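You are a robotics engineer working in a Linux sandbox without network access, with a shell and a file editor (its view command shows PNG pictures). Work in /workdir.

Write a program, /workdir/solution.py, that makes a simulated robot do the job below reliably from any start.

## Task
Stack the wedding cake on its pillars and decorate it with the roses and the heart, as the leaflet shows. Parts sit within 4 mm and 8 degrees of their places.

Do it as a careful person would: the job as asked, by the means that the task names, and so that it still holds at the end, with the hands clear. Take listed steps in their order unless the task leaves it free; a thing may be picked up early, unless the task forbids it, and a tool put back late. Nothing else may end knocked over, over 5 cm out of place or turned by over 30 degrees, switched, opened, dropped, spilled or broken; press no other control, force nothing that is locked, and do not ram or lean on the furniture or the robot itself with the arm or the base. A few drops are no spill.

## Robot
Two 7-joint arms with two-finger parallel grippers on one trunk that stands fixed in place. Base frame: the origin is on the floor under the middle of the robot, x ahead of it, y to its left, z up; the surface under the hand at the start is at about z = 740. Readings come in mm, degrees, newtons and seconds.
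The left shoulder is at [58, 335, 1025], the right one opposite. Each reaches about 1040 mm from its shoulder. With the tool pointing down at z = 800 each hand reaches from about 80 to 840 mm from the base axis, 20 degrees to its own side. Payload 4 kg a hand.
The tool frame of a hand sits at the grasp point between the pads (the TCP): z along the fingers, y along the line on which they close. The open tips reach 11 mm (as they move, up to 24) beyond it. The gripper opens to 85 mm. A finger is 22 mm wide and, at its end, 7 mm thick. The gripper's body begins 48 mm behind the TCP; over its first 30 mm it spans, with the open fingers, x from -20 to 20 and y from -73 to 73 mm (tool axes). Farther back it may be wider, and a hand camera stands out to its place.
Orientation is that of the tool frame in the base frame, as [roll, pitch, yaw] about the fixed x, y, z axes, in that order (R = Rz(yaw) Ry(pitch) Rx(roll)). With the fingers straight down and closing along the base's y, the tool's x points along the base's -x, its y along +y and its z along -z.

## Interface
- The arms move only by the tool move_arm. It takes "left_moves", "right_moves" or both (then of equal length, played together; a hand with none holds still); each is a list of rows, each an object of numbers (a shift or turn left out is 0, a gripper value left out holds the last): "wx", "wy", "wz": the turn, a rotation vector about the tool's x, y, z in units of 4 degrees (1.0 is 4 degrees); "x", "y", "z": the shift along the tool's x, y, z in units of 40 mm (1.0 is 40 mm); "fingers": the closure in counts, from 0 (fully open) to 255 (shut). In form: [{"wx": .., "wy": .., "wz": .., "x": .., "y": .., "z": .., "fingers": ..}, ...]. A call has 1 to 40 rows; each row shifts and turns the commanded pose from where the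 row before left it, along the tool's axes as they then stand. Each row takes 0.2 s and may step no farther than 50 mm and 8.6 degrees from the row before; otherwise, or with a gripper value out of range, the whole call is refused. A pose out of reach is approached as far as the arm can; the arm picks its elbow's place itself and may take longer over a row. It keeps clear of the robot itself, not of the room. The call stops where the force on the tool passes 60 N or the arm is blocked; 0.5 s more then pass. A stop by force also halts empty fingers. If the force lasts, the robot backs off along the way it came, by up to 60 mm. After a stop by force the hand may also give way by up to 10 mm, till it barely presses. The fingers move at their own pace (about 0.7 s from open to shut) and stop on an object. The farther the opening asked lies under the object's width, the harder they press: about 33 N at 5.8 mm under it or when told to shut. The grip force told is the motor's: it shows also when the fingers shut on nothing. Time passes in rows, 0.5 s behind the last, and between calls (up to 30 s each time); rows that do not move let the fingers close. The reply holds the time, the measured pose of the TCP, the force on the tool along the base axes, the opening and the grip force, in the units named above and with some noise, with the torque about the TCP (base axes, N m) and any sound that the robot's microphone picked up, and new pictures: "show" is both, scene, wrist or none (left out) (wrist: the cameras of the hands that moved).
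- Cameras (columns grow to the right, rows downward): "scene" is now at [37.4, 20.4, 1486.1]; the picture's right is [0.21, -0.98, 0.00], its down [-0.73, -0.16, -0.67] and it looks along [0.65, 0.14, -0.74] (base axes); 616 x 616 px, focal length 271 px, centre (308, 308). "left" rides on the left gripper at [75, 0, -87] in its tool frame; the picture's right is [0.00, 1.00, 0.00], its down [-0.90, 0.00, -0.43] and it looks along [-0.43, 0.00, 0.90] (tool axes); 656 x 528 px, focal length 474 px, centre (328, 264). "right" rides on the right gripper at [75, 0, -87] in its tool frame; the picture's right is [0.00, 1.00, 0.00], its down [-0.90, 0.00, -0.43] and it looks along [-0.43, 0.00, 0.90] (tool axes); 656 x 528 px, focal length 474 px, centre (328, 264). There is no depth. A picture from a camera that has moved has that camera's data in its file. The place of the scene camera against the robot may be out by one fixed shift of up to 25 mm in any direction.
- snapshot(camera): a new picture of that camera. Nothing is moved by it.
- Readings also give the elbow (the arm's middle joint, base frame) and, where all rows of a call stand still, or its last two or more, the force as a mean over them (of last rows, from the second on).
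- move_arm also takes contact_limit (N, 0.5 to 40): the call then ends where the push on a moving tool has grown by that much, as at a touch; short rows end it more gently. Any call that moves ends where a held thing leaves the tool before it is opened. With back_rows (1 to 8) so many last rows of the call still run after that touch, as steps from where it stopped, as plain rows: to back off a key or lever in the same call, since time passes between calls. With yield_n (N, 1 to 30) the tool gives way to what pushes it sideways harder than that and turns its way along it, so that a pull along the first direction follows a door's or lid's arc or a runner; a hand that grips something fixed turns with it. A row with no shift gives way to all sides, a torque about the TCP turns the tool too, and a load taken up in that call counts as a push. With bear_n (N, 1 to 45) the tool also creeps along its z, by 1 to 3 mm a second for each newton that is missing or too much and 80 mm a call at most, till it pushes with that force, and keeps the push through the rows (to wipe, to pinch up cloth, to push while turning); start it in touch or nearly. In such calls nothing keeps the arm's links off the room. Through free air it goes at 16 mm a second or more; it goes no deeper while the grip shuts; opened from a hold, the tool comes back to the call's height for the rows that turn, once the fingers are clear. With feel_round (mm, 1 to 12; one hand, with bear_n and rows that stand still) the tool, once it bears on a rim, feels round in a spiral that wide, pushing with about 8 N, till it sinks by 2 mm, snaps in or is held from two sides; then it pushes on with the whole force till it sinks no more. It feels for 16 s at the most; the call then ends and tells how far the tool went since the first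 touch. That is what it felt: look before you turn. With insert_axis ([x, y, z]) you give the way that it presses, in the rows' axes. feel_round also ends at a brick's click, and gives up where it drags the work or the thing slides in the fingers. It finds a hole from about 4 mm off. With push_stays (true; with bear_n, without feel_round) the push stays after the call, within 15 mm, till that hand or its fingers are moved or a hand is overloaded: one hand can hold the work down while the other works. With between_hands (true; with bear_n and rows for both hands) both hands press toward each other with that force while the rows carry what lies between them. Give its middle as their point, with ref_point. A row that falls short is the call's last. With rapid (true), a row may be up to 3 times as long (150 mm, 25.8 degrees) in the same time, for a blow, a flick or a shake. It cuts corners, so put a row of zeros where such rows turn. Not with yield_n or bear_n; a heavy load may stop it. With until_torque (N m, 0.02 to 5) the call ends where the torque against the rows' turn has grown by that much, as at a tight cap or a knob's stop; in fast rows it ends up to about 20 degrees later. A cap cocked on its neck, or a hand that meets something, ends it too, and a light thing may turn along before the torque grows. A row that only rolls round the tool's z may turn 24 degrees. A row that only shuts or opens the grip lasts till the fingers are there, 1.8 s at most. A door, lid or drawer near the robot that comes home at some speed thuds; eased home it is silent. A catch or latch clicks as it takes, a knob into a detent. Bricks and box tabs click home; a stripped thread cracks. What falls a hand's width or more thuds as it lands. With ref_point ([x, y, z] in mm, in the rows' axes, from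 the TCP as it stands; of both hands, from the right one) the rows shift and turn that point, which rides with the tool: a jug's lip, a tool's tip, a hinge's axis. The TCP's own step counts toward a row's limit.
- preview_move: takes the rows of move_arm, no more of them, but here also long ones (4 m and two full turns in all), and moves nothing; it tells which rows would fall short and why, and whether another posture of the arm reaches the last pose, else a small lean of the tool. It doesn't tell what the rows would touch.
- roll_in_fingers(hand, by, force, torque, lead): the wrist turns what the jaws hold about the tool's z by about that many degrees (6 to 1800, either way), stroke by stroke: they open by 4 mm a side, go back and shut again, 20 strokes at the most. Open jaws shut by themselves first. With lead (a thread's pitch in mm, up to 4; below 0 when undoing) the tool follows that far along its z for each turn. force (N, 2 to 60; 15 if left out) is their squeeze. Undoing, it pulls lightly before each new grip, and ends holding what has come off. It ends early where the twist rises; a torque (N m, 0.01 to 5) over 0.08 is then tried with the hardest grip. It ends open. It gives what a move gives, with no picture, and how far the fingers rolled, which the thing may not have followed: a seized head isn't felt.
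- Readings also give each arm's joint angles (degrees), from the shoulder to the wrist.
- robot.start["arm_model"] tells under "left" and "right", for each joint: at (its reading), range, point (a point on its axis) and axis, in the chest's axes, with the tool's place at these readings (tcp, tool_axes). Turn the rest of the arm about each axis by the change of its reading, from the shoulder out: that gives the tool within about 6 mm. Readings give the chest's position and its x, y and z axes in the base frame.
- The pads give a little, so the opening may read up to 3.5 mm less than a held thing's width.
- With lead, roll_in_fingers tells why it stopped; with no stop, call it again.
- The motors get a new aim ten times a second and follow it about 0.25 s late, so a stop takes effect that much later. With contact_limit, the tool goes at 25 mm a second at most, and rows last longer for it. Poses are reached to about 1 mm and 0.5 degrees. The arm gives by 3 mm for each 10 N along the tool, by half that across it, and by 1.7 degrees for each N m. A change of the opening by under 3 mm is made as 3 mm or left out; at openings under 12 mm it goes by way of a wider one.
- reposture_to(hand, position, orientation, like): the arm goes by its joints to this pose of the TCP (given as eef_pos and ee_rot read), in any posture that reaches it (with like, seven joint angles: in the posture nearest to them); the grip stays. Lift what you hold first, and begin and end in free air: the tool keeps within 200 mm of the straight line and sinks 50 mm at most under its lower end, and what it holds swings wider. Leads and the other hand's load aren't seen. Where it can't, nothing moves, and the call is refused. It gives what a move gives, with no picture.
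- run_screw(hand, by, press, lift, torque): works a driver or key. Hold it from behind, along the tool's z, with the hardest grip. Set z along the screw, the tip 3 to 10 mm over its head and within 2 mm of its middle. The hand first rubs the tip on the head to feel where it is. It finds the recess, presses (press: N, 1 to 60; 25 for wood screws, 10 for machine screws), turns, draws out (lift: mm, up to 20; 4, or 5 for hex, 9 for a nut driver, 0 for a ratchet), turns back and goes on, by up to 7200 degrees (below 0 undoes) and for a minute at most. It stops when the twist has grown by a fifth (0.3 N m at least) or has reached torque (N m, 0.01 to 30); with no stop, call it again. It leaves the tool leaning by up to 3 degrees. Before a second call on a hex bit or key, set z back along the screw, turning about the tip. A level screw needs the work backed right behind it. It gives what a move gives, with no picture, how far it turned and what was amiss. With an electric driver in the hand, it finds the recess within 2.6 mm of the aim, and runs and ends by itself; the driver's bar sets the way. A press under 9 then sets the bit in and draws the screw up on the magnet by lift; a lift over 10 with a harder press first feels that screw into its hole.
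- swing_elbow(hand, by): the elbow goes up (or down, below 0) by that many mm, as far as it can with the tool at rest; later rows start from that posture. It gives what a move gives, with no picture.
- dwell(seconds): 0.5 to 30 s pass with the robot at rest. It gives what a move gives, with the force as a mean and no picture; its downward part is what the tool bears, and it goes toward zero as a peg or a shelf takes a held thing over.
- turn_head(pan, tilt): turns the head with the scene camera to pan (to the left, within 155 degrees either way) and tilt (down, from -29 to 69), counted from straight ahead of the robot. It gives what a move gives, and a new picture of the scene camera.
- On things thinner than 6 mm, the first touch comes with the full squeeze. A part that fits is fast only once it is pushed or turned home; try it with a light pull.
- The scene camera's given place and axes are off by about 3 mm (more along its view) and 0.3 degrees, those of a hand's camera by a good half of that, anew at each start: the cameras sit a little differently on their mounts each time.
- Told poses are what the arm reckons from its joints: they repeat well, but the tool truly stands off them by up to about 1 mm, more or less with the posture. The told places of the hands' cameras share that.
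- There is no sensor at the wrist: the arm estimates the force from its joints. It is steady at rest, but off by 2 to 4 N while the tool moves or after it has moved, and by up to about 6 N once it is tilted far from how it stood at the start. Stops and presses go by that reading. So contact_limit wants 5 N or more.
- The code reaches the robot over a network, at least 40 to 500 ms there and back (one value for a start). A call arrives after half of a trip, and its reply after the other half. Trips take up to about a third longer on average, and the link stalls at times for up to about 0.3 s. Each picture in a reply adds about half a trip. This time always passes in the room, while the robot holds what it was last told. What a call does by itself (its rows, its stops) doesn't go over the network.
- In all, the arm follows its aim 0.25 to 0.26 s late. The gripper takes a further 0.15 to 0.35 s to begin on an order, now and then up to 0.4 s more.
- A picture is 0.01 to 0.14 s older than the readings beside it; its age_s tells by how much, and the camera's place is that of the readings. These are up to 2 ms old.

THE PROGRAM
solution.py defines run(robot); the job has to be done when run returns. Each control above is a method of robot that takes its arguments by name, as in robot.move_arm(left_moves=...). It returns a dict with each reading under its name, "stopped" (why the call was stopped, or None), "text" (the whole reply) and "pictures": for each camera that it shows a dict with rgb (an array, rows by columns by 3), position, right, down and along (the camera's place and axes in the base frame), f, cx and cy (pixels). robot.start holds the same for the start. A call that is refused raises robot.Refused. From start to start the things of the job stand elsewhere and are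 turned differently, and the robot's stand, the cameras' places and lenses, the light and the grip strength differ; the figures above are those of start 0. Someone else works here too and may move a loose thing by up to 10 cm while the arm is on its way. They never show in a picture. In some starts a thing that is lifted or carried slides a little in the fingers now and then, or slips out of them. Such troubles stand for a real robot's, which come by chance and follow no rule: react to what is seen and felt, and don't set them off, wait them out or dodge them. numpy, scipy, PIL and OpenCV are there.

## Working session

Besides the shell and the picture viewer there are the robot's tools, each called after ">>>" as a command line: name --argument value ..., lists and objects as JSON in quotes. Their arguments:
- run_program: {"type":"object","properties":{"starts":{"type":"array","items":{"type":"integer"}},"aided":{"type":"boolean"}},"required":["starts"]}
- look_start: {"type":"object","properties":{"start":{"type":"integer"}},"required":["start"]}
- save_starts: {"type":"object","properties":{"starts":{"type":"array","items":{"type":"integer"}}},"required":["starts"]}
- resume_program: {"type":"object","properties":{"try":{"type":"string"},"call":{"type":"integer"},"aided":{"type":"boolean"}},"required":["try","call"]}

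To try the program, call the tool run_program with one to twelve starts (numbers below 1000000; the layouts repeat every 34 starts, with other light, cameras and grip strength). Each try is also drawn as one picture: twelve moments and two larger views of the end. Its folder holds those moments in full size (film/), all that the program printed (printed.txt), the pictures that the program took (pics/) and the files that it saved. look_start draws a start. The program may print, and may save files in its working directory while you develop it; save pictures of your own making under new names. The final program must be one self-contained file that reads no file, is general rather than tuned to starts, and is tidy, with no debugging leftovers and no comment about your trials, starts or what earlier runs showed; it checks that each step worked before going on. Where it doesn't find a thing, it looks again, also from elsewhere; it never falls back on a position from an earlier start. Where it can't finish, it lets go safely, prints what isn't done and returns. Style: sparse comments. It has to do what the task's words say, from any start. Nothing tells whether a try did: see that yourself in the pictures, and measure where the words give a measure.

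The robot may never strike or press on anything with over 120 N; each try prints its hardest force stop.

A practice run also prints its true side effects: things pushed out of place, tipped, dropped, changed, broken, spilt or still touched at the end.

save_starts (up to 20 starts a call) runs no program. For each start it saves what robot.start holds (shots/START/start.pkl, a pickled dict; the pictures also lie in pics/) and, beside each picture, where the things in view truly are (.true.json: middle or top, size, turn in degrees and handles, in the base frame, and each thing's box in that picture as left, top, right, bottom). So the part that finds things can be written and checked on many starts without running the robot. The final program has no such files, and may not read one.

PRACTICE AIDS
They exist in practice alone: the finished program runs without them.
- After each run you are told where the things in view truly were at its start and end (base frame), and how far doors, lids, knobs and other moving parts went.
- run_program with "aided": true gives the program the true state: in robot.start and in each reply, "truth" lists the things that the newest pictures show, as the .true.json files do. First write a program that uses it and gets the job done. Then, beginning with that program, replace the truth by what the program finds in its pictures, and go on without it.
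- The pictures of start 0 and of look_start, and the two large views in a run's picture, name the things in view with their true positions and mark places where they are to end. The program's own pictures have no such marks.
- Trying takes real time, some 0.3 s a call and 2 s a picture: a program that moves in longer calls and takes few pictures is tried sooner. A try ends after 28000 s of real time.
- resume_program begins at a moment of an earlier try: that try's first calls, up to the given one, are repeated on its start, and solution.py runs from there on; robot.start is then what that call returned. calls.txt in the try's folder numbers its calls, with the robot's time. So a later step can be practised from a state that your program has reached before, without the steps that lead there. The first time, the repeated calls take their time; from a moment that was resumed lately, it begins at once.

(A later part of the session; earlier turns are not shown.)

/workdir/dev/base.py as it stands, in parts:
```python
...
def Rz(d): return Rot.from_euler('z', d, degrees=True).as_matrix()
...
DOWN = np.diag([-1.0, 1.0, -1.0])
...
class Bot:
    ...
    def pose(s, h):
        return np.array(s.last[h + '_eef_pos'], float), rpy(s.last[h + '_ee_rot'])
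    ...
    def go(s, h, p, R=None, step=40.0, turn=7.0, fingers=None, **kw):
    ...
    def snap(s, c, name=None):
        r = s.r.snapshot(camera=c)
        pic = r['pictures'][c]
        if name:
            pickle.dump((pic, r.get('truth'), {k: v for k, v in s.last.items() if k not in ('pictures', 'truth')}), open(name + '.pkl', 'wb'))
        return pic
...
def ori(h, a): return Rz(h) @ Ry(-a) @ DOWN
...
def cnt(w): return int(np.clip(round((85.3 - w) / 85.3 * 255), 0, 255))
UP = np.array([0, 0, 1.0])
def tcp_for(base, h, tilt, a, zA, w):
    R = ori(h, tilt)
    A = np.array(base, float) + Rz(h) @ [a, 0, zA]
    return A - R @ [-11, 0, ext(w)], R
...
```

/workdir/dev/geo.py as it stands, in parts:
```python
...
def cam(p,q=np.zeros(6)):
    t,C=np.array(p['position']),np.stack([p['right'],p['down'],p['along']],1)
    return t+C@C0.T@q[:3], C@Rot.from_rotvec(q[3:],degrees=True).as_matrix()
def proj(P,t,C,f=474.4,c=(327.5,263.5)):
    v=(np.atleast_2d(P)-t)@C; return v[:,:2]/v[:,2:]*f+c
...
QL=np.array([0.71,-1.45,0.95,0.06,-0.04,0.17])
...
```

>>> run_program --starts '[0]' --aided true

```text
start 0: the program ran to its end; ended at 195 s after 139 calls; force stops 0; side effects: none; picture: runs/007_start0/film.png
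truly, at the start (base frame, mm): bottom cake tier middle [667.0, 182.0, 781.0], turned -91.0 degrees; middle cake tier middle [586.0, 409.0, 773.0], turned -91.0 degrees; small cake tier middle [745.0, 425.0, 769.0], turned -95.0 degrees; long pillar middle [724.0, -12.0, 802.0], turned -93.0 degrees; short pillar middle [672.0, -10.0, 796.0], turned -93.0 degrees; sugar rose middle [568.0, -5.0, 781.0], turned -93.0 degrees; long pillar middle [722.0, -62.0, 802.0], turned -93.0 degrees; short pillar middle [670.0, -60.0, 796.0], turned -93.0 degrees; sugar rose middle [566.0, -55.0, 781.0], turned -93.0 degrees; long pillar middle [719.0, -112.0, 802.0], turned -93.0 degrees; short pillar middle [667.0, -110.0, 796.0], turned -93.0 degrees; sugar rose middle [563.0, -105.0, 781.0], turned -93.0 degrees; long pillar middle [717.0, -162.0, 802.0], turned -93.0 degrees; short pillar middle [665.0, -160.0, 796.0], turned -93.0 degrees; sugar rose middle [561.0, -155.0, 781.0], turned -93.0 degrees; large sugar rose middle [619.0, -33.0, 783.0], turned -93.0 degrees
truly, at the end (base frame, mm): bottom cake tier middle [667.0, 182.0, 781.0], turned -92.0 degrees; middle cake tier middle [586.0, 409.0, 773.0], turned -91.0 degrees; small cake tier middle [745.0, 425.0, 769.0], turned -95.0 degrees; long pillar middle [702.0, 144.0, 843.0], turned -58.0 degrees; short pillar middle [672.0, -10.0, 796.0], turned -93.0 degrees; sugar rose middle [568.0, -5.0, 781.0], turned -93.0 degrees; long pillar middle [705.0, 216.0, 843.0], turned -58.0 degrees; short pillar middle [670.0, -60.0, 796.0], turned -93.0 degrees; sugar rose middle [566.0, -55.0, 781.0], turned -93.0 degrees; long pillar middle [630.0, 146.0, 843.0], turned -58.0 degrees; short pillar middle [667.0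, -110.0, 796.0], turned -93.0 degrees; sugar rose middle [563.0, -105.0, 781.0], turned -93.0 degrees; long pillar middle [632.0, 219.0, 843.0], turned -58.0 degrees; short pillar middle [665.0, -160.0, 796.0], turned -93.0 degrees; sugar rose middle [738.0, 180.0, 821.0], turned -91.0 degrees; large sugar rose middle [668.0, 182.0, 823.0], turned -92.0 degrees
.7] err [-0.2  0.   0.1] [-0.06 -0.08 -0.3 ] F [0.2, -0.1, 0.2] w 14.7 33.1 None
go left [671.8 -78.8 973.7] err [ 0.2  0.8 -0.1] [ 0.  -0.   0.2] F [-2.0, 1.7, 0.5] w 14.7 32.7 None
go left [618.7 147.3 973.7] err [-0.6  0.2 -0.7] [-0.25 -0.2  -0.37] F [-1.0, 2.4, 0.7] w 14.7 32.1 None
go left [618.7 147.3 904.7] err [ 0.  -0.6 -0. ] [ 0.  -0.   0.4] F [-0.4, 1.9, -0.2] w 14.7 32.4 None
go left [618.7 147.3 904.7] err [0.7 0.6 0.5] [ 0.  -0.  -0.1] F [-1.5, 1.8, 0.9] w 14.7 32.5 None
go left [618.7 147.3 865.7] err [-0.2 -0.2  1.6] [ 0.25 -0.   -0.03] F [-2.6, 3.6, 2.5] w 14.7 33.0 None
grip left 159 w 32.3 0.1 F [-1.2, 0.8, 0.2] None
go left [618.7 147.3 916.7] err [-0.3 -0.1  1. ] [-0.25 -0.1  -0.07] F [0.5, 0.9, 0.6] w 32.3 0.0 None
go left [618.7 147.3 973.7] err [-0.5  0.3 -0.3] [ 0.16 -0.1  -0.09] F [-1.0, 1.8, -0.3] w 32.3 0.2 None
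long2 [630.71552644 147.09774229 822.        ] [('long pillar', [630.0, 146.0, 843.0], 0)]
go left [ 688.4 -141.9  973.4] err [2.3 0.3 0.2] [0.05 0.21 0.14] F [-1.6, 1.4, 0.2] w 32.3 0.0 None
go left [ 707.1 -155.   871.7] err [ 0.3 -0.4 -1.3] [-0.18 -0.12  0.14] F [-0.7, 1.1, -1.1] w 32.3 0.1 None
go left [ 707.1 -155.   871.7] err [-0.1  0.1  1.1] [0.32 0.02 0.17] F [-0.2, 0.0, -0.2] w 32.3 0.0 None
go left [ 707.1 -155.   826.7] err [-0.3  0.1 -1. ] [-0.18 -0.12  0.04] F [-0.3, 2.1, 0.2] w 32.3 0.1 None
grip left 229 w 14.7 33.0 F [-0.8, 1.1, 1.3] None
go left [ 707.1 -155.   866.7] err [-0.  -0.4  1. ] [-0.18 -0.12  0.04] F [-1.3, 1.2, -0.8] w 14.7 33.1 None
go left [ 697.7 -148.5  926.7] err [ 0.1  0.5 -1. ] [0.11 0.16 0.1 ] F [-0.5, 1.7, -0.7] w 14.7 33.1 None
go left [ 669.6 -128.7  973.7] err [ 0.5 -0.8  0.6] [0.06 0.08 0.1 ] F [-0.5, 1.6, 1.8] w 14.7 33.0 None
go left [620.  219.3 973.7] err [-1.5  0.3 -0.5] [-0.08  0.1  -0.06] F [-1.5, 1.0, 1.2] w 14.7 32.9 None
go left [620.  219.3 904.7] err [ 0.6 -0.9  0.3] [ 0.08 -0.    0.06] F [-1.0, 0.6, 1.0] w 14.7 32.7 None
go left [620.  219.3 904.7] err [ 0.7 -0.7 -0. ] [ 0.08 -0.    0.06] F [0.0, 0.2, 0.7] w 14.7 32.8 None
go left [620.  219.3 865.7] err [0.2 0.7 0.7] [ 0.08 -0.1   0.06] F [-2.2, 2.1, 4.2] w 14.7 32.7 None
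grip left 159 w 32.3 0.0 F [-1.4, 1.6, -0.6] None
go left [620.  219.3 916.7] err [-0.2  0.4 -0. ] [ 0.08 -0.    0.06] F [-0.8, 0.5, 0.0] w 32.3 0.1 None
go left [620.  219.3 973.7] err [-0.4  0.4  0.3] [-0.41  0.01  0.01] F [-1.5, 1.6, -0.2] w 32.3 0.1 None
long3 [632.09774229 219.08447356 822.        ] [('long pillar', [632.0, 219.0, 843.0], 0)]
```

```bash
cd /workdir; cat > dev/mont.py <<'E'
import pickle,cv2,numpy as np,sys
# mont.py dir cols scale names...   (crop optional via env CROP=x0,y0,x1,y1 in the upright picture)
import os
d=sys.argv[1]; cols=int(sys.argv[2]); k=float(sys.argv[3]); I=[]
for n in sys.argv[4:]:
    im=pickle.load(open(f'{d}/{n}.pkl','rb'))[0]['rgb'][:,:,::-1] if not n.endswith('png') else cv2.imread(f'{d}/{n}')
    if im.shape[1]==656: im=im[::-1,::-1]
    if 'CROP' in os.environ:
        x0,y0,x1,y1=map(int,os.environ['CROP'].split(',')); im=im[y0:y1,x0:x1]
    im=cv2.resize(im,None,fx=k,fy=k,interpolation=cv2.INTER_CUBIC if k>1 else cv2.INTER_AREA)
    cv2.putText(im,n,(3,14),0,.5,(0,255,0)); I.append(im)
H=max(i.shape[0] for i in I); W=max(i.shape[1] for i in I)
I=[cv2.copyMakeBorder(i,0,H-i.shape[0],0,W-i.shape[1],0) for i in I]
while len(I)%cols: I.append(I[0]*0)
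cv2.imwrite('/tmp/m.png',np.vstack([np.hstack(I[i:i+cols]) for i in range(0,len(I),cols)]))
E
grep -B1 -E "^grip left (1[0-6][0-9])" runs/007_start0/printed.txt | cut -c1-150; grep -E "^grip left (17|19|2)" runs/007_start0/printed.txt | cut -c1-100;  CROP=128,0,528,480 python3 dev/mont.py runs/007_start0 4 1 rose_pre rose_grip rose_hover rose_done long2_pre long2_held long2_hover long2_done
```

```text
go left [659.6 184.9 850.7] err [-0.7  0.9  1.2] [-0.25 -0.13  0.15] F [-2.9, 1.7, 2.1] w 33.6 24.9 None
grip left 106 w 49.1 0.0 F [-0.2, 1.0, -0.2] None
--
go left [729.4 183.6 851.4] err [0.1 0.1 1.2] [ 0.34  0.1  -0.22] F [-1.5, 3.1, 2.1] w 26.0 31.9 None
grip left 129 w 42.0 0.1 F [-0.4, 0.3, 0.6] None
--
go left [690.7 145.9 865.7] err [-0.2 -0.3  0.8] [-0.25 -0.1   0.03] F [-0.1, 1.3, 3.3] w 14.7 26.3 None
grip left 159 w 31.5 0.1 F [0.0, 1.9, 0.4] None
--
go left [692.  217.9 865.7] err [ 0.3 -0.5  0.3] [ 0.16 -0.2  -0.08] F [-2.1, 0.9, 3.8] w 14.7 32.8 None
grip left 159 w 32.3 0.1 F [-0.9, 1.9, 0.4] None
--
go left [618.7 147.3 865.7] err [-0.2 -0.2  1.6] [ 0.25 -0.   -0.03] F [-2.6, 3.6, 2.5] w 14.7 33.0 None
grip left 159 w 32.3 0.1 F [-1.2, 0.8, 0.2] None
--
go left [620.  219.3 865.7] err [0.2 0.7 0.7] [ 0.08 -0.1   0.06] F [-2.2, 2.1, 4.2] w 14.7 32.7 None
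grip left 159 w 32.3 0.0 F [-1.4, 1.6, -0.6] None
grip left 171 w 33.6 24.8 F [-0.3, 0.1, 0.9] None
grip left 195 w 26.5 32.0 F [-1.1, 1.7, 1.0] None
grip left 229 w 14.7 25.8 F [-0.5, 2.5, 0.1] None
grip left 229 w 14.7 33.2 F [-0.2, 2.0, 0.8] None
grip left 229 w 14.7 32.7 F [-0.7, 0.8, 0.4] None
grip left 229 w 14.7 33.0 F [-0.8, 1.1, 1.3] None
```

View /tmp/m.png

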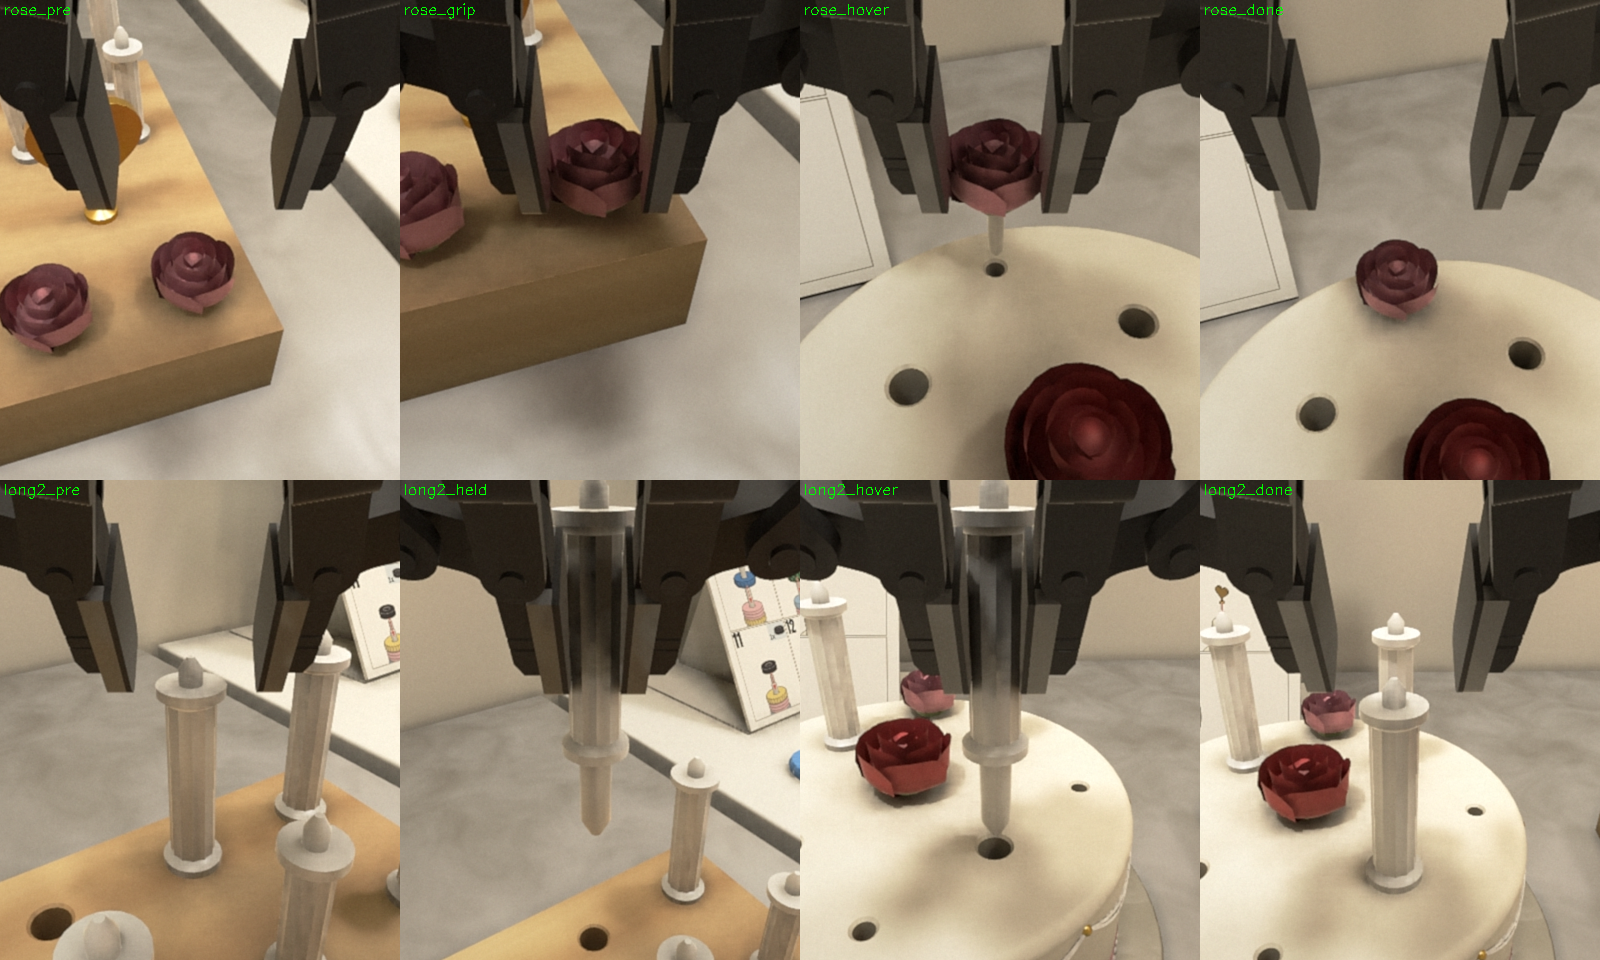

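```bash
cd /workdir; cat >> dev/geo.py <<'E'
def topview(p,q,centre,z,half,k=6):
    t,C=cam(p,q)
    X,Y=np.meshgrid(np.arange(half,-half,-1/k),np.arange(half,-half,-1/k),indexing='ij')
    P=np.stack([centre[0]+X,centre[1]+Y,X*0+z],-1)
    u=proj(P.reshape(-1,3),t,C).reshape(*X.shape,2).astype(np.float32)
    im=cv2.remap(p['rgb'][:,:,::-1].copy(),u[...,0],u[...,1],cv2.INTER_CUBIC)
    for x in range(-half//10*10,half,10):
        for y in range(-half//10*10,half,10): cv2.circle(im,((x+half)*k,(y+half)*k),1 if x or y else 3,(255,0,0),-1)
    return im
QR=np.array([-0.85,1.2,-1.14,-0.09,-0.1,-0.02])
E
cat > /tmp/f.py <<'E'
import sys; sys.path.insert(0,'dev')
from geo import *
L=lambda f:pickle.load(open(f,'rb'))[0]
p=L('runs/004_start0/mid0.pkl'); s=L('runs/004_start0/small0.pkl'); a=L('runs/005_start0/a2.pkl')
r1=np.hstack([topview(p,QL,(586,409),806,80,4),topview(p,QL,(586,409),754,80,4)])
r2=np.hstack([topview(s,QL,(745,425),799,40,8),topview(s,QL,(745,425),754,45,8)[40:-40,40:-40]])
cv2.imwrite('/tmp/m.png',np.vstack([r1,r2]))
E
python3 /tmp/f.py
```

```text
(no output)
```

View /tmp/m.png

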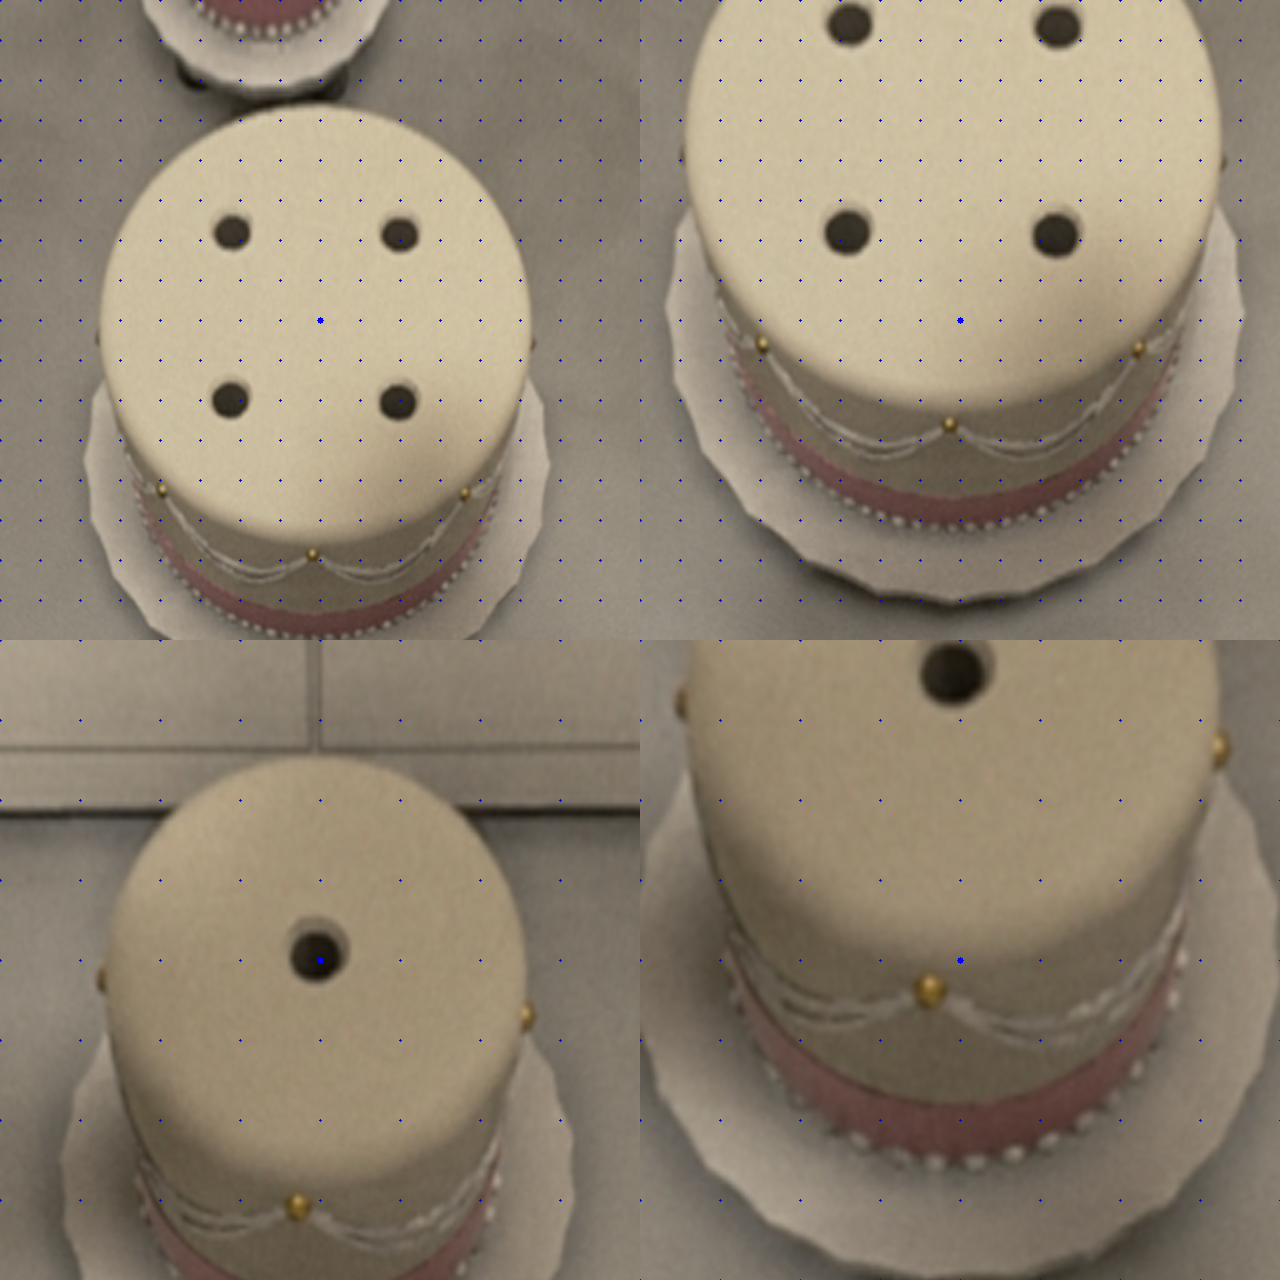

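```bash
cd /workdir; cat >> dev/base.py <<'E'

def both(b, cmd, poses, **kw):
    mv = {}
    for h in ('left', 'right'):
        rows = []; p0, R0 = cmd[h]
        for ps in poses:
            p, R = ps[h]
            d = R0.T @ (p - p0) / 40; w = Rot.from_matrix(R0.T @ R).as_rotvec(degrees=True) / 4
            rows.append(dict(x=float(d[0]), y=float(d[1]), z=float(d[2]), wx=float(w[0]), wy=float(w[1]), wz=float(w[2])))
            p0, R0 = p, R
        cmd[h] = (p0, R0); mv[h + '_moves'] = rows
    b.last = b.r.move_arm(**mv, **kw)
    print('both', [(np.round(b.pose(h)[0] - cmd[h][0], 1).tolist(), b.last[h + '_force']) for h in cmd], b.last['stopped'], b.last['t'])
def clamp(c, beta, gl, gr):
    return dict(left=tcp_for(c, beta, 0, 87.6 + gl, 3, 56), right=tcp_for(c, beta, 15, -64.6 - gr, 7.5, 56))
E
cat dev/base.py > solution.py; cat >> solution.py <<'E'

def tier(b, n):
    r = b.r.snapshot(camera='scene')
    print(n, [(t['name'], t['centre'], t['yaw'], t['tilt']) for t in r['truth'] if 'tier' in t['name']])
def run(robot):
    b = Bot(robot)
    c0 = np.array([586.5, 410, 740]); beta = 55; ax = Rz(beta) @ [1, 0, 0]
    c1 = c0 - 60 * ax
    p, R = clamp(c0, beta, 8, 0)['left']
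    b.go('left', p + 200 * UP, R, fingers=cnt(56))
    b.go('left', p + 90 * UP, R); b.snap('left', 'l_pre')
    b.go('left', p, R, step=15, contact_limit=8)
    p, R = clamp(c1, beta, 0, 0)['left']
    b.go('left', p, R, step=6)
    tier(b, 'pushed')
    p, R = clamp(c1, beta, 0, 8)['right']
    b.go('right', [350, -100, 1000], ori(30, 15), fingers=cnt(56))
    b.go('right', p + 100 * UP - 80 * ax, R); b.snap('right', 'r_pre')
    print(b.last['text'])
    b.go('right', p - 15 * ax + 15 * UP, R)
    b.go('right', p, R, contact_limit=8)
    cmd = {h: b.pose(h) for h in ('left', 'right')}
    for g in (0, -1, -2, -3):
        both(b, cmd, [clamp(c1, beta, g, g), clamp(c1, beta, g, g), clamp(c1, beta, g, g)])
    g = -3
    both(b, cmd, [clamp(c1 + z * UP, beta, g, g) for z in (1, 3, 6, 10, 14, 17, 19, 20, 20, 20)])
    b.snap('right', 'r_up'); b.snap('left', 'l_up'); tier(b, 'lifted')
    ease = lambda n: (1 - np.cos(np.linspace(0, np.pi, n + 1)[1:])) / 2
    both(b, cmd, [clamp(c1 + (20 + 150 * t) * UP, beta, g, g) for t in ease(20)])
    tier(b, 'high')
    c2 = np.array([667.3, 182.3, 887]); b2 = beta - 0.7
    both(b, cmd, [clamp((c1 + 170 * UP) * (1 - t) + (c2 + 16 * UP) * t, beta + (b2 - beta) * t, g, g) for t in ease(30)])
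    tier(b, 'over'); b.snap('right', 'r_over'); b.snap('left', 'l_over')
    print(b.last['text'])
    both(b, cmd, [clamp(c2 + z * UP, b2, g, g) for z in np.linspace(14, -0.5, 10)])
    tier(b, 'down'); b.snap('right', 'r_down')
    both(b, cmd, [clamp(c2 - .5 * UP, b2, k, k) for k in (-2, -1, 0, 2, 5, 8)])
    tier(b, 'free')
    both(b, cmd, [clamp(c2 + z * UP, b2, 8 + z / 5, 8 + z / 2) for z in (10, 30, 60, 90)])
    b.snap('right', 'r_done')
    b.go('right', [350, -200, 1050], ori(30, 15))
    b.go('right', [350, -400, 1050], DOWN)
E
```

```text
(no output)
```

>>> resume_program --try "runs/007_start0" --call 139 --aided true

```text
start 0: the program ran to its end; ended at 257 s after 34 calls; force stops 0; side effects: none; picture: runs/008_start0/film.png
truly, at the start (base frame, mm): bottom cake tier middle [667.0, 182.0, 781.0], turned -91.0 degrees; middle cake tier middle [586.0, 409.0, 773.0], turned -91.0 degrees; small cake tier middle [745.0, 425.0, 769.0], turned -95.0 degrees; long pillar middle [724.0, -12.0, 802.0], turned -93.0 degrees; short pillar middle [672.0, -10.0, 796.0], turned -93.0 degrees; sugar rose middle [568.0, -5.0, 781.0], turned -93.0 degrees; long pillar middle [722.0, -62.0, 802.0], turned -93.0 degrees; short pillar middle [670.0, -60.0, 796.0], turned -93.0 degrees; sugar rose middle [566.0, -55.0, 781.0], turned -93.0 degrees; long pillar middle [719.0, -112.0, 802.0], turned -93.0 degrees; short pillar middle [667.0, -110.0, 796.0], turned -93.0 degrees; sugar rose middle [563.0, -105.0, 781.0], turned -93.0 degrees; long pillar middle [717.0, -162.0, 802.0], turned -93.0 degrees; short pillar middle [665.0, -160.0, 796.0], turned -93.0 degrees; sugar rose middle [561.0, -155.0, 781.0], turned -93.0 degrees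; large sugar rose middle [619.0, -33.0, 783.0], turned -93.0 degrees
truly, at the end (base frame, mm): bottom cake tier middle [667.0, 182.0, 781.0], turned -92.0 degrees; middle cake tier middle [554.0, 371.0, 773.0], turned -89.0 degrees; small cake tier middle [745.0, 425.0, 769.0], turned -95.0 degrees; long pillar middle [702.0, 144.0, 843.0], turned -58.0 degrees; short pillar middle [672.0, -10.0, 796.0], turned -93.0 degrees; sugar rose middle [568.0, -5.0, 781.0], turned -93.0 degrees; long pillar middle [705.0, 216.0, 843.0], turned -58.0 degrees; short pillar middle [670.0, -60.0, 796.0], turned -93.0 degrees; sugar rose middle [566.0, -55.0, 781.0], turned -93.0 degrees; long pillar middle [630.0, 146.0, 843.0], turned -58.0 degrees; short pillar middle [667.0, -110.0, 796.0], turned -93.0 degrees; sugar rose middle [563.0, -105.0, 781.0], turned -93.0 degrees; long pillar middle [632.0, 219.0, 843.0], turned -58.0 degrees; short pillar middle [665.0, -160.0, 796.0], turned -93.0 degrees; sugar rose middle [738.0, 180.0, 821.0], turned -91.0 degrees; large sugar rose middle [668.0, 182.0, 823.0], turned -92.0 degrees
.5, 0.2], [-2.2, -3.2, -0.6])] None 225.1
both [([-0.7, -0.6, -0.4], [-0.6, 0.3, -0.4]), ([-0.3, 1.8, 0.1], [-0.8, -0.8, 0.1])] None 227.9
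lifted [('bottom cake tier', [667.0, 182.0, 781.0], -92.0, 0), ('middle cake tier', [554.0, 371.0, 773.0], -89.0, 0), ('small cake tier', [745.0, 425.0, 769.0], -95.0, 0)]
both [([-0.5, -0.2, -1.1], [-1.7, 0.5, -0.7]), ([0.4, 1.9, -0.1], [1.1, 0.0, -0.3])] None 234.3
high [('bottom cake tier', [667.0, 182.0, 781.0], -92.0, 0), ('middle cake tier', [554.0, 371.0, 773.0], -89.0, 0), ('small cake tier', [745.0, 425.0, 769.0], -95.0, 0)]
both [([-1.0, -0.8, -1.1], [-0.4, 0.6, -0.8]), ([1.3, 2.0, 0.2], [-1.1, 0.3, 0.7])] None 241.7
over [('bottom cake tier', [667.0, 182.0, 781.0], -92.0, 0), ('middle cake tier', [554.0, 371.0, 773.0], -89.0, 0), ('small cake tier', [745.0, 425.0, 769.0], -95.0, 0)]
t: 241.7
left_eef_pos: [709.2, 241.3, 924.9]
left_ee_rot: [179.9, -0.3, -125.9]
left_force: [-0.4, 0.6, -0.8]
left_moment: [-0.07, -0.04, 0.0]
left_grip_width: 55.6
left_gripper_force: 0.0
left_joint angles: [-1.5, 57.8, -31.2, 40.4, 25.8, 86.6, 107.9]
left_elbow: [413.9, 345.9, 1251.9]
right_eef_pos: [623.4, 121.4, 927.2]
right_ee_rot: [179.9, 15.0, -125.6]
right_force: [-1.1, 0.3, 0.7]
right_moment: [-0.06, -0.3, 0.21]
right_grip_width: 56.5
right_gripper_force: 0.1
right_joint angles: [19.1, 64.3, -64.4, 45.3, 55.4, 76.6, 175.4]
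right_elbow: [419.0, -214.9, 1211.9]
left joints allow a turn about the tool's z of: [70.0, -300.0]
right joints allow a turn about the tool's z of: [360.0, 0.0]
chest position: [-0.0, 0.0, 1024.9]
chest axes: [[1.0, 0.0, 0.0], [0.0, 1.0, 0.0], [0.0, 0.0, 1.0]]
head pan, tilt: [12.3, 48.0]
both [([-1.0, -0.4, -1.1], [-0.1, 0.6, -0.5]), ([0.9, 2.3, -0.5], [0.0, -0.4, 1.0])] None 246.0
down [('bottom cake tier', [667.0, 182.0, 781.0], -92.0, 0), ('middle cake tier', [554.0, 371.0, 773.0], -89.0, 0), ('small cake tier', [745.0, 425.0, 769.0], -95.0, 0)]
both [([-0.9, -0.4, -1.9], [-1.1, -0.8, -0.4]), ([0.7, 2.5, -0.3], [0.0, -0.4, -0.2])] None 249.0
free [('bottom cake tier', [667.0, 182.0, 781.0], -92.0, 0), ('middle cake tier', [554.0, 371.0, 773.0], -89.0, 0), ('small cake tier', [745.0, 425.0, 769.0], -95.0, 0)]
both [([-0.7, -0.5, -1.0], [-0.3, 1.6, -0.1]), ([1.1, 2.7, 0.1], [0.4, -0.6, 0.0])] None 251.3
go right [ 350 -200 1050] err [ 0.  -0.1  0.8] [-0.33 -0.19  0.2 ] F [0.5, -0.3, 1.2] w 56.5 0.0 None
go right [ 350 -400 1050] err [-0.5 -1.2 -0.8] [ 0.7  0.5 -0.2] F [0.6, 0.2, 0.1] w 56.5 0.0 None
```

```bash
cd /workdir; grep -vE "^(left_|right_|chest|head|t:)" runs/008_start0/printed.txt | head -20 | cut -c1-220; python3 dev/mont.py runs/008_start0 2 0.9 r_pre r_up
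```

```text
go left [635.  479.3 963. ] err [0.6 0.3 0.5] [ 0.19 -0.25 -0.  ] F [0.2, -0.2, -1.0] w 55.6 0.0 None
go left [635.  479.3 853. ] err [ 0.1 -0.3  0.4] [ 0.08 -0.06  0.1 ] F [-0.4, -0.9, -0.7] w 55.6 0.0 None
go left [635.  479.3 763. ] err [-0.8 -0.7  0.1] [ 0.  0. -0.] F [0.6, 0.6, 0.8] w 55.6 0.0 None
go left [596.  423.6 763. ] err [0.5 1.4 0.6] [ 0.  0. -0.] F [-1.0, 1.5, -0.1] w 55.6 0.1 None
pushed [('bottom cake tier', [667.0, 182.0, 781.0], -92.0, 0), ('middle cake tier', [551.0, 361.0, 773.0], -93.0, 0), ('small cake tier', [745.0, 425.0, 769.0], -95.0, 0)]
go right [ 350 -100 1000] err [ 0.7 -0.8  0.3] [ 0.22  0.01 -0.25] F [0.6, -1.0, 1.5] w 56.5 0.1 None
go right [455.5 222.9 864. ] err [-1.2 -0.3 -1.2] [-0.55 -0.09  0.3 ] F [0.4, -0.4, 1.5] w 56.5 0.2 None
right joints allow a turn about the tool's z of: [360.0, -30.0]
go right [492.8 276.1 779. ] err [-0.5  1.1  0.3] [ 0.3  -0.09 -0.17] F [0.6, 0.0, 1.0] w 56.5 0.0 None
go right [501.4 288.4 764. ] err [ 0.2 -0.9  0.5] [ 0.22 -0.04 -0.07] F [0.0, -1.1, 0.3] w 56.5 0.0 None
both [([-0.4, 0.3, -0.3], [0.3, 3.6, -0.9]), ([-0.5, 0.9, 0.2], [-2.2, -3.7, 2.0])] None 220.8
both [([-0.8, -0.6, -0.4], [1.8, 3.6, -1.3]), ([-0.7, 1.2, 0.2], [-2.0, -3.6, 0.5])] None 222.2
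both [([-0.6, -0.1, -0.4], [2.5, 4.4, 0.3]), ([-0.5, 1.5, 0.0], [-2.6, -3.8, 0.4])] None 223.7
both [([-0.3, 0.1, -0.4], [2.2, 4.1, 0.1]), ([-0.7, 1.5, 0.2], [-2.2, -3.2, -0.6])] None 225.1
both [([-0.7, -0.6, -0.4], [-0.6, 0.3, -0.4]), ([-0.3, 1.8, 0.1], [-0.8, -0.8, 0.1])] None 227.9
lifted [('bottom cake tier', [667.0, 182.0, 781.0], -92.0, 0), ('middle cake tier', [554.0, 371.0, 773.0], -89.0, 0), ('small cake tier', [745.0, 425.0, 769.0], -95.0, 0)]
both [([-0.5, -0.2, -1.1], [-1.7, 0.5, -0.7]), ([0.4, 1.9, -0.1], [1.1, 0.0, -0.3])] None 234.3
high [('bottom cake tier', [667.0, 182.0, 781.0], -92.0, 0), ('middle cake tier', [554.0, 371.0, 773.0], -89.0, 0), ('small cake tier', [745.0, 425.0, 769.0], -95.0, 0)]
both [([-1.0, -0.8, -1.1], [-0.4, 0.6, -0.8]), ([1.3, 2.0, 0.2], [-1.1, 0.3, 0.7])] None 241.7
over [('bottom cake tier', [667.0, 182.0, 781.0], -92.0, 0), ('middle cake tier', [554.0, 371.0, 773.0], -89.0, 0), ('small cake tier', [745.0, 425.0, 769.0], -95.0, 0)]
```

View /tmp/m.png

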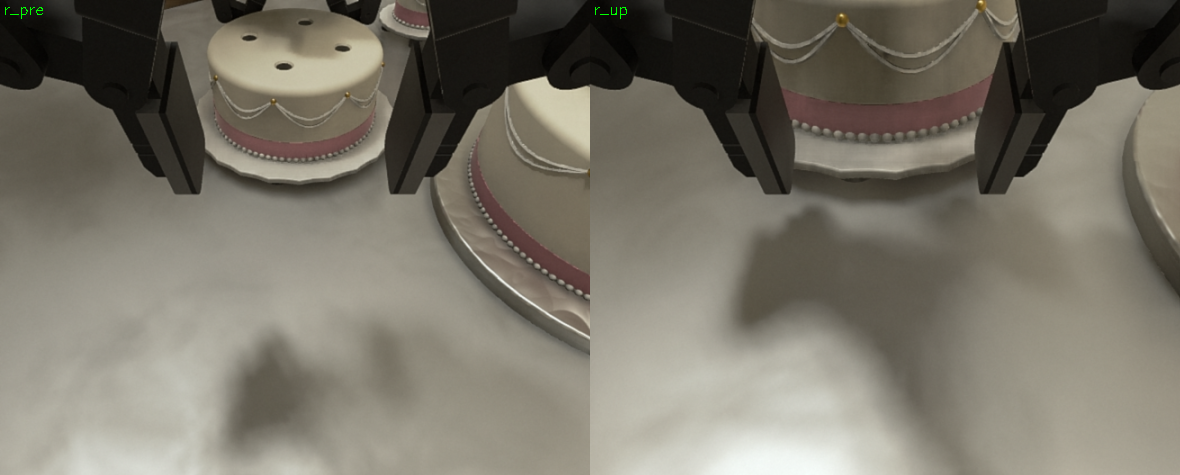

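```bash
cd /workdir; head -12 runs/008_start0/calls.txt;  cat runs/008_start0/calls.txt | tail -36 | head -20 | tr '\n' ';'; python3 dev/mont.py runs/008_start0 2 0.9 l_pre l_up
```

```text
1 2.6 s move_arm
2 5.2 s move_arm
3 7.2 s move_arm
4 8.3 s move_arm
5 9.3 s move_arm
6 9.6 s snapshot
7 12.4 s move_arm
8 14.0 s move_arm
9 14.3 s snapshot
10 16.2 s move_arm
11 17.4 s move_arm
12 17.8 s snapshot
138 194.4 s move_arm;139 194.7 s snapshot;140 197.8 s move_arm;141 199.2 s move_arm;142 199.6 s snapshot;143 204.3 s move_arm;144 208.3 s move_arm;145 208.6 s snapshot;146 212.1 s move_arm;147 214.9 s move_arm;148 215.2 s snapshot;149 216.9 s move_arm;150 218.6 s move_arm;151 220.8 s move_arm;152 222.2 s move_arm;153 223.7 s move_arm;154 225.1 s move_arm;155 227.9 s move_arm;156 228.2 s snapshot;157 228.7 s snapshot;
```

View /tmp/m.png

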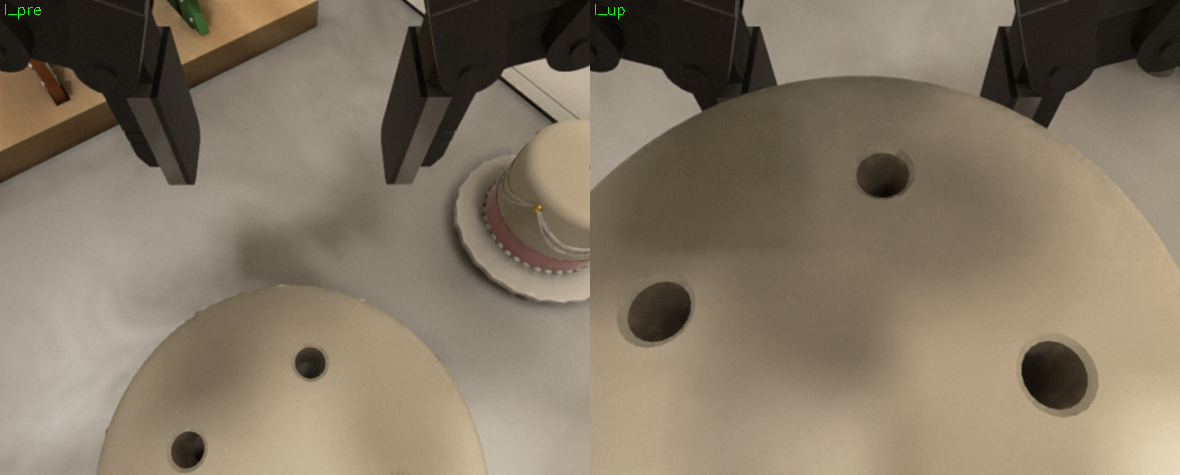

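```bash
cd /workdir; cat dev/base.py > solution.py; cat >> solution.py <<'E'

def tier(b, n, cam='right'):
    r = b.r.snapshot(camera=cam)
    print(n, [(t['centre'], t['yaw'], t['tilt'], t['foot_top_z']) for t in r['truth'] if 'middle' in t['name']], [(b.last[h + '_grip_width'], b.last[h + '_gripper_force'], b.last[h + '_moment'], b.last[h+'_ee_rot']) for h in ('left', 'right')])
    pickle.dump((r['pictures'][cam], None), open(n + '.pkl', 'wb'))
def run(robot):
    b = Bot(robot)
    c0 = np.array([586.5, 410, 740]); beta = 55; ax = Rz(beta) @ [1, 0, 0]
    c1 = c0 - 60 * ax
    cmd = {h: b.pose(h) for h in ('left', 'right')}
    tier(b, 'a'); b.snap('left', 'l0')
    for g in (4, 2, 0, -2, -4, -6):
        both(b, cmd, [clamp(c1, beta, min(g, 0), g)] * 3)
        tier(b, 'g%d' % g)
    b.snap('left', 'l1')
    for z in (2, 5, 9):
        both(b, cmd, [clamp(c1 + z * UP, beta, g, g)] * 3)
        tier(b, 'z%d' % z)
E
```

```text
(no output)
```

>>> resume_program --try "runs/008_start0" --call 150 --aided true

```text
start 0: the program ran to its end; ended at 238 s after 21 calls; force stops 0; side effects: wed middle is still touched; picture: runs/009_start0/film.png
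truly, at the start (base frame, mm): bottom cake tier middle [667.0, 182.0, 781.0], turned -91.0 degrees; middle cake tier middle [586.0, 409.0, 773.0], turned -91.0 degrees; small cake tier middle [745.0, 425.0, 769.0], turned -95.0 degrees; long pillar middle [724.0, -12.0, 802.0], turned -93.0 degrees; short pillar middle [672.0, -10.0, 796.0], turned -93.0 degrees; sugar rose middle [568.0, -5.0, 781.0], turned -93.0 degrees; long pillar middle [722.0, -62.0, 802.0], turned -93.0 degrees; short pillar middle [670.0, -60.0, 796.0], turned -93.0 degrees; sugar rose middle [566.0, -55.0, 781.0], turned -93.0 degrees; long pillar middle [719.0, -112.0, 802.0], turned -93.0 degrees; short pillar middle [667.0, -110.0, 796.0], turned -93.0 degrees; sugar rose middle [563.0, -105.0, 781.0], turned -93.0 degrees; long pillar middle [717.0, -162.0, 802.0], turned -93.0 degrees; short pillar middle [665.0, -160.0, 796.0], turned -93.0 degrees; sugar rose middle [561.0, -155.0, 781.0], turned -93.0 degrees; large sugar rose middle [619.0, -33.0, 783.0], turned -93.0 degrees
truly, at the end (base frame, mm): bottom cake tier middle [667.0, 182.0, 781.0], turned -92.0 degrees; middle cake tier middle [551.0, 361.0, 774.0], turned -93.0 degrees; sugar rose middle [568.0, -5.0, 781.0], turned -93.0 degrees; sugar rose middle [566.0, -55.0, 781.0], turned -93.0 degrees; sugar rose middle [563.0, -105.0, 781.0], turned -93.0 degrees; lower tree half middle [630.0, 653.0, 781.0], turned -90.0 degrees; gingerbread fence middle [585.0, 659.0, 774.0], turned -90.0 degrees; pointed tree half middle [675.0, 653.0, 790.0], turned -90.0 degrees; lollipop middle [725.0, 660.0, 787.0], turned -90.0 degrees; garden piece rack middle [630.0, 695.0, 754.0], turned -90.0 degrees; striped candy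 stick middle [535.0, 695.0, 770.0], turned -90.0 degrees; leaflet middle [908.0, 426.0, 873.0], turned -90.0 degrees; lower tree half middle [630.0, 737.0, 781.0], turned -90.0 degrees; gingerbread man middle [585.0, 739.0, 787.0], turned -90.0 degrees; pointed tree half middle [675.0, 737.0, 790.0], turned -90.0 degrees; lollipop middle [725.0, 730.0, 787.0], turned -90.0 degrees
.6, 0.0, [-0.18, -0.15, 0.03], [180.0, 0.1, -125.0]), (56.5, 0.1, [0.08, -0.02, 0.09], [179.9, 15.2, -125.1])]
both [([-0.1, 0.0, -0.6], [0.0, 0.8, 0.1]), ([-0.4, 1.2, -0.1], [-0.1, -1.3, -0.8])] None 221.8
g4 [([551.0, 361.0, 773.0], -93.0, 0, [740.0, 806.0])] [(55.6, 0.0, [0.01, -0.01, -0.03], [180.0, 0.1, -125.0]), (56.5, 0.1, [0.13, -0.12, 0.1], [179.9, 15.1, -125.1])]
both [([-0.1, 0.0, -0.6], [0.0, 0.8, 0.2]), ([-0.3, 1.4, -0.1], [0.4, -0.9, -0.3])] None 223.8
g2 [([551.0, 361.0, 773.0], -93.0, 0, [740.0, 806.0])] [(55.6, 0.0, [0.03, -0.02, -0.04], [180.0, 0.1, -125.0]), (56.5, 0.0, [0.09, -0.01, 0.16], [179.9, 15.1, -125.1])]
both [([-0.1, 0.1, -0.6], [0.1, 0.7, 0.0]), ([-0.9, 0.7, 0.3], [0.3, -1.2, -0.4])] None 225.6
g0 [([551.0, 361.0, 773.0], -93.0, 0, [740.0, 806.0])] [(55.6, 0.0, [0.05, -0.02, -0.03], [180.0, 0.1, -125.0]), (56.5, 0.5, [0.07, -0.04, 0.06], [179.9, 15.1, -125.1])]
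both [([0.3, 1.1, -0.4], [0.6, 3.7, -1.2]), ([-1.0, 0.7, 0.2], [-0.8, -2.3, 0.4])] None 227.5
g-2 [([551.0, 361.0, 773.0], -93.0, 0, [740.0, 806.0])] [(55.6, 0.3, [-0.06, -0.2, -0.01], [180.0, -0.2, -124.9]), (56.5, 0.3, [0.09, -0.12, -0.02], [179.9, 14.7, -125.2])]
both [([0.4, 1.5, -0.3], [2.6, 3.4, -1.6]), ([-1.0, 0.3, 0.2], [-1.8, -3.5, 0.6])] None 229.4
g-4 [([551.0, 361.0, 773.0], -92.0, 0, [739.0, 807.0])] [(55.6, 0.4, [-0.06, 0.07, 0.05], [180.0, -0.2, -124.9]), (56.5, 0.7, [0.15, -0.11, 0.09], [179.9, 14.7, -125.0])]
both [([0.6, 2.0, -0.4], [2.2, 3.8, -1.7]), ([-0.5, 0.6, 0.1], [-2.1, -3.6, 0.6])] None 231.3
g-6 [([551.0, 361.0, 773.0], -92.0, 1, [739.0, 807.0])] [(55.6, 0.2, [-0.03, -0.03, -0.04], [180.0, -0.1, -124.8]), (56.5, 0.5, [0.18, -0.15, 0.12], [179.9, 14.7, -125.0])]
both [([0.2, 1.4, -1.1], [1.1, 2.6, -3.0]), ([-1.0, 0.5, -1.4], [-1.4, -2.5, -1.6])] None 233.7
z2 [([551.0, 360.0, 773.0], -93.0, 1, [739.0, 807.0])] [(55.6, 0.1, [0.11, -0.06, -0.07], [-180.0, -0.3, -124.8]), (56.5, 0.2, [0.0, 0.0, 0.1], [179.9, 14.6, -125.1])]
both [([0.3, 1.1, -0.6], [0.8, 3.6, -3.0]), ([-1.2, 0.7, -1.9], [-1.6, -3.2, -2.5])] None 235.6
z5 [([552.0, 361.0, 774.0], -93.0, 0, [740.0, 807.0])] [(55.6, 0.2, [0.01, -0.22, 0.0], [-179.9, -0.2, -124.9]), (56.5, 0.5, [0.04, -0.03, 0.06], [179.9, 14.6, -125.1])]
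both [([0.2, 1.5, -0.6], [0.9, 2.8, -2.6]), ([-1.3, 0.2, -1.4], [-2.4, -2.7, -2.3])] None 237.4
z9 [([551.0, 361.0, 774.0], -93.0, 1, [739.0, 809.0])] [(55.6, 0.3, [0.21, -0.3, -0.09], [-179.9, -0.2, -124.9]), (56.5, 0.5, [-0.14, 0.12, 0.1], [179.9, 14.6, -125.1])]
```

```bash
cd /workdir; CROP=60,0,600,330 python3 dev/mont.py runs/009_start0 3 1 g0 g-6 z9 l0 l1
```

```text
(no output)
```

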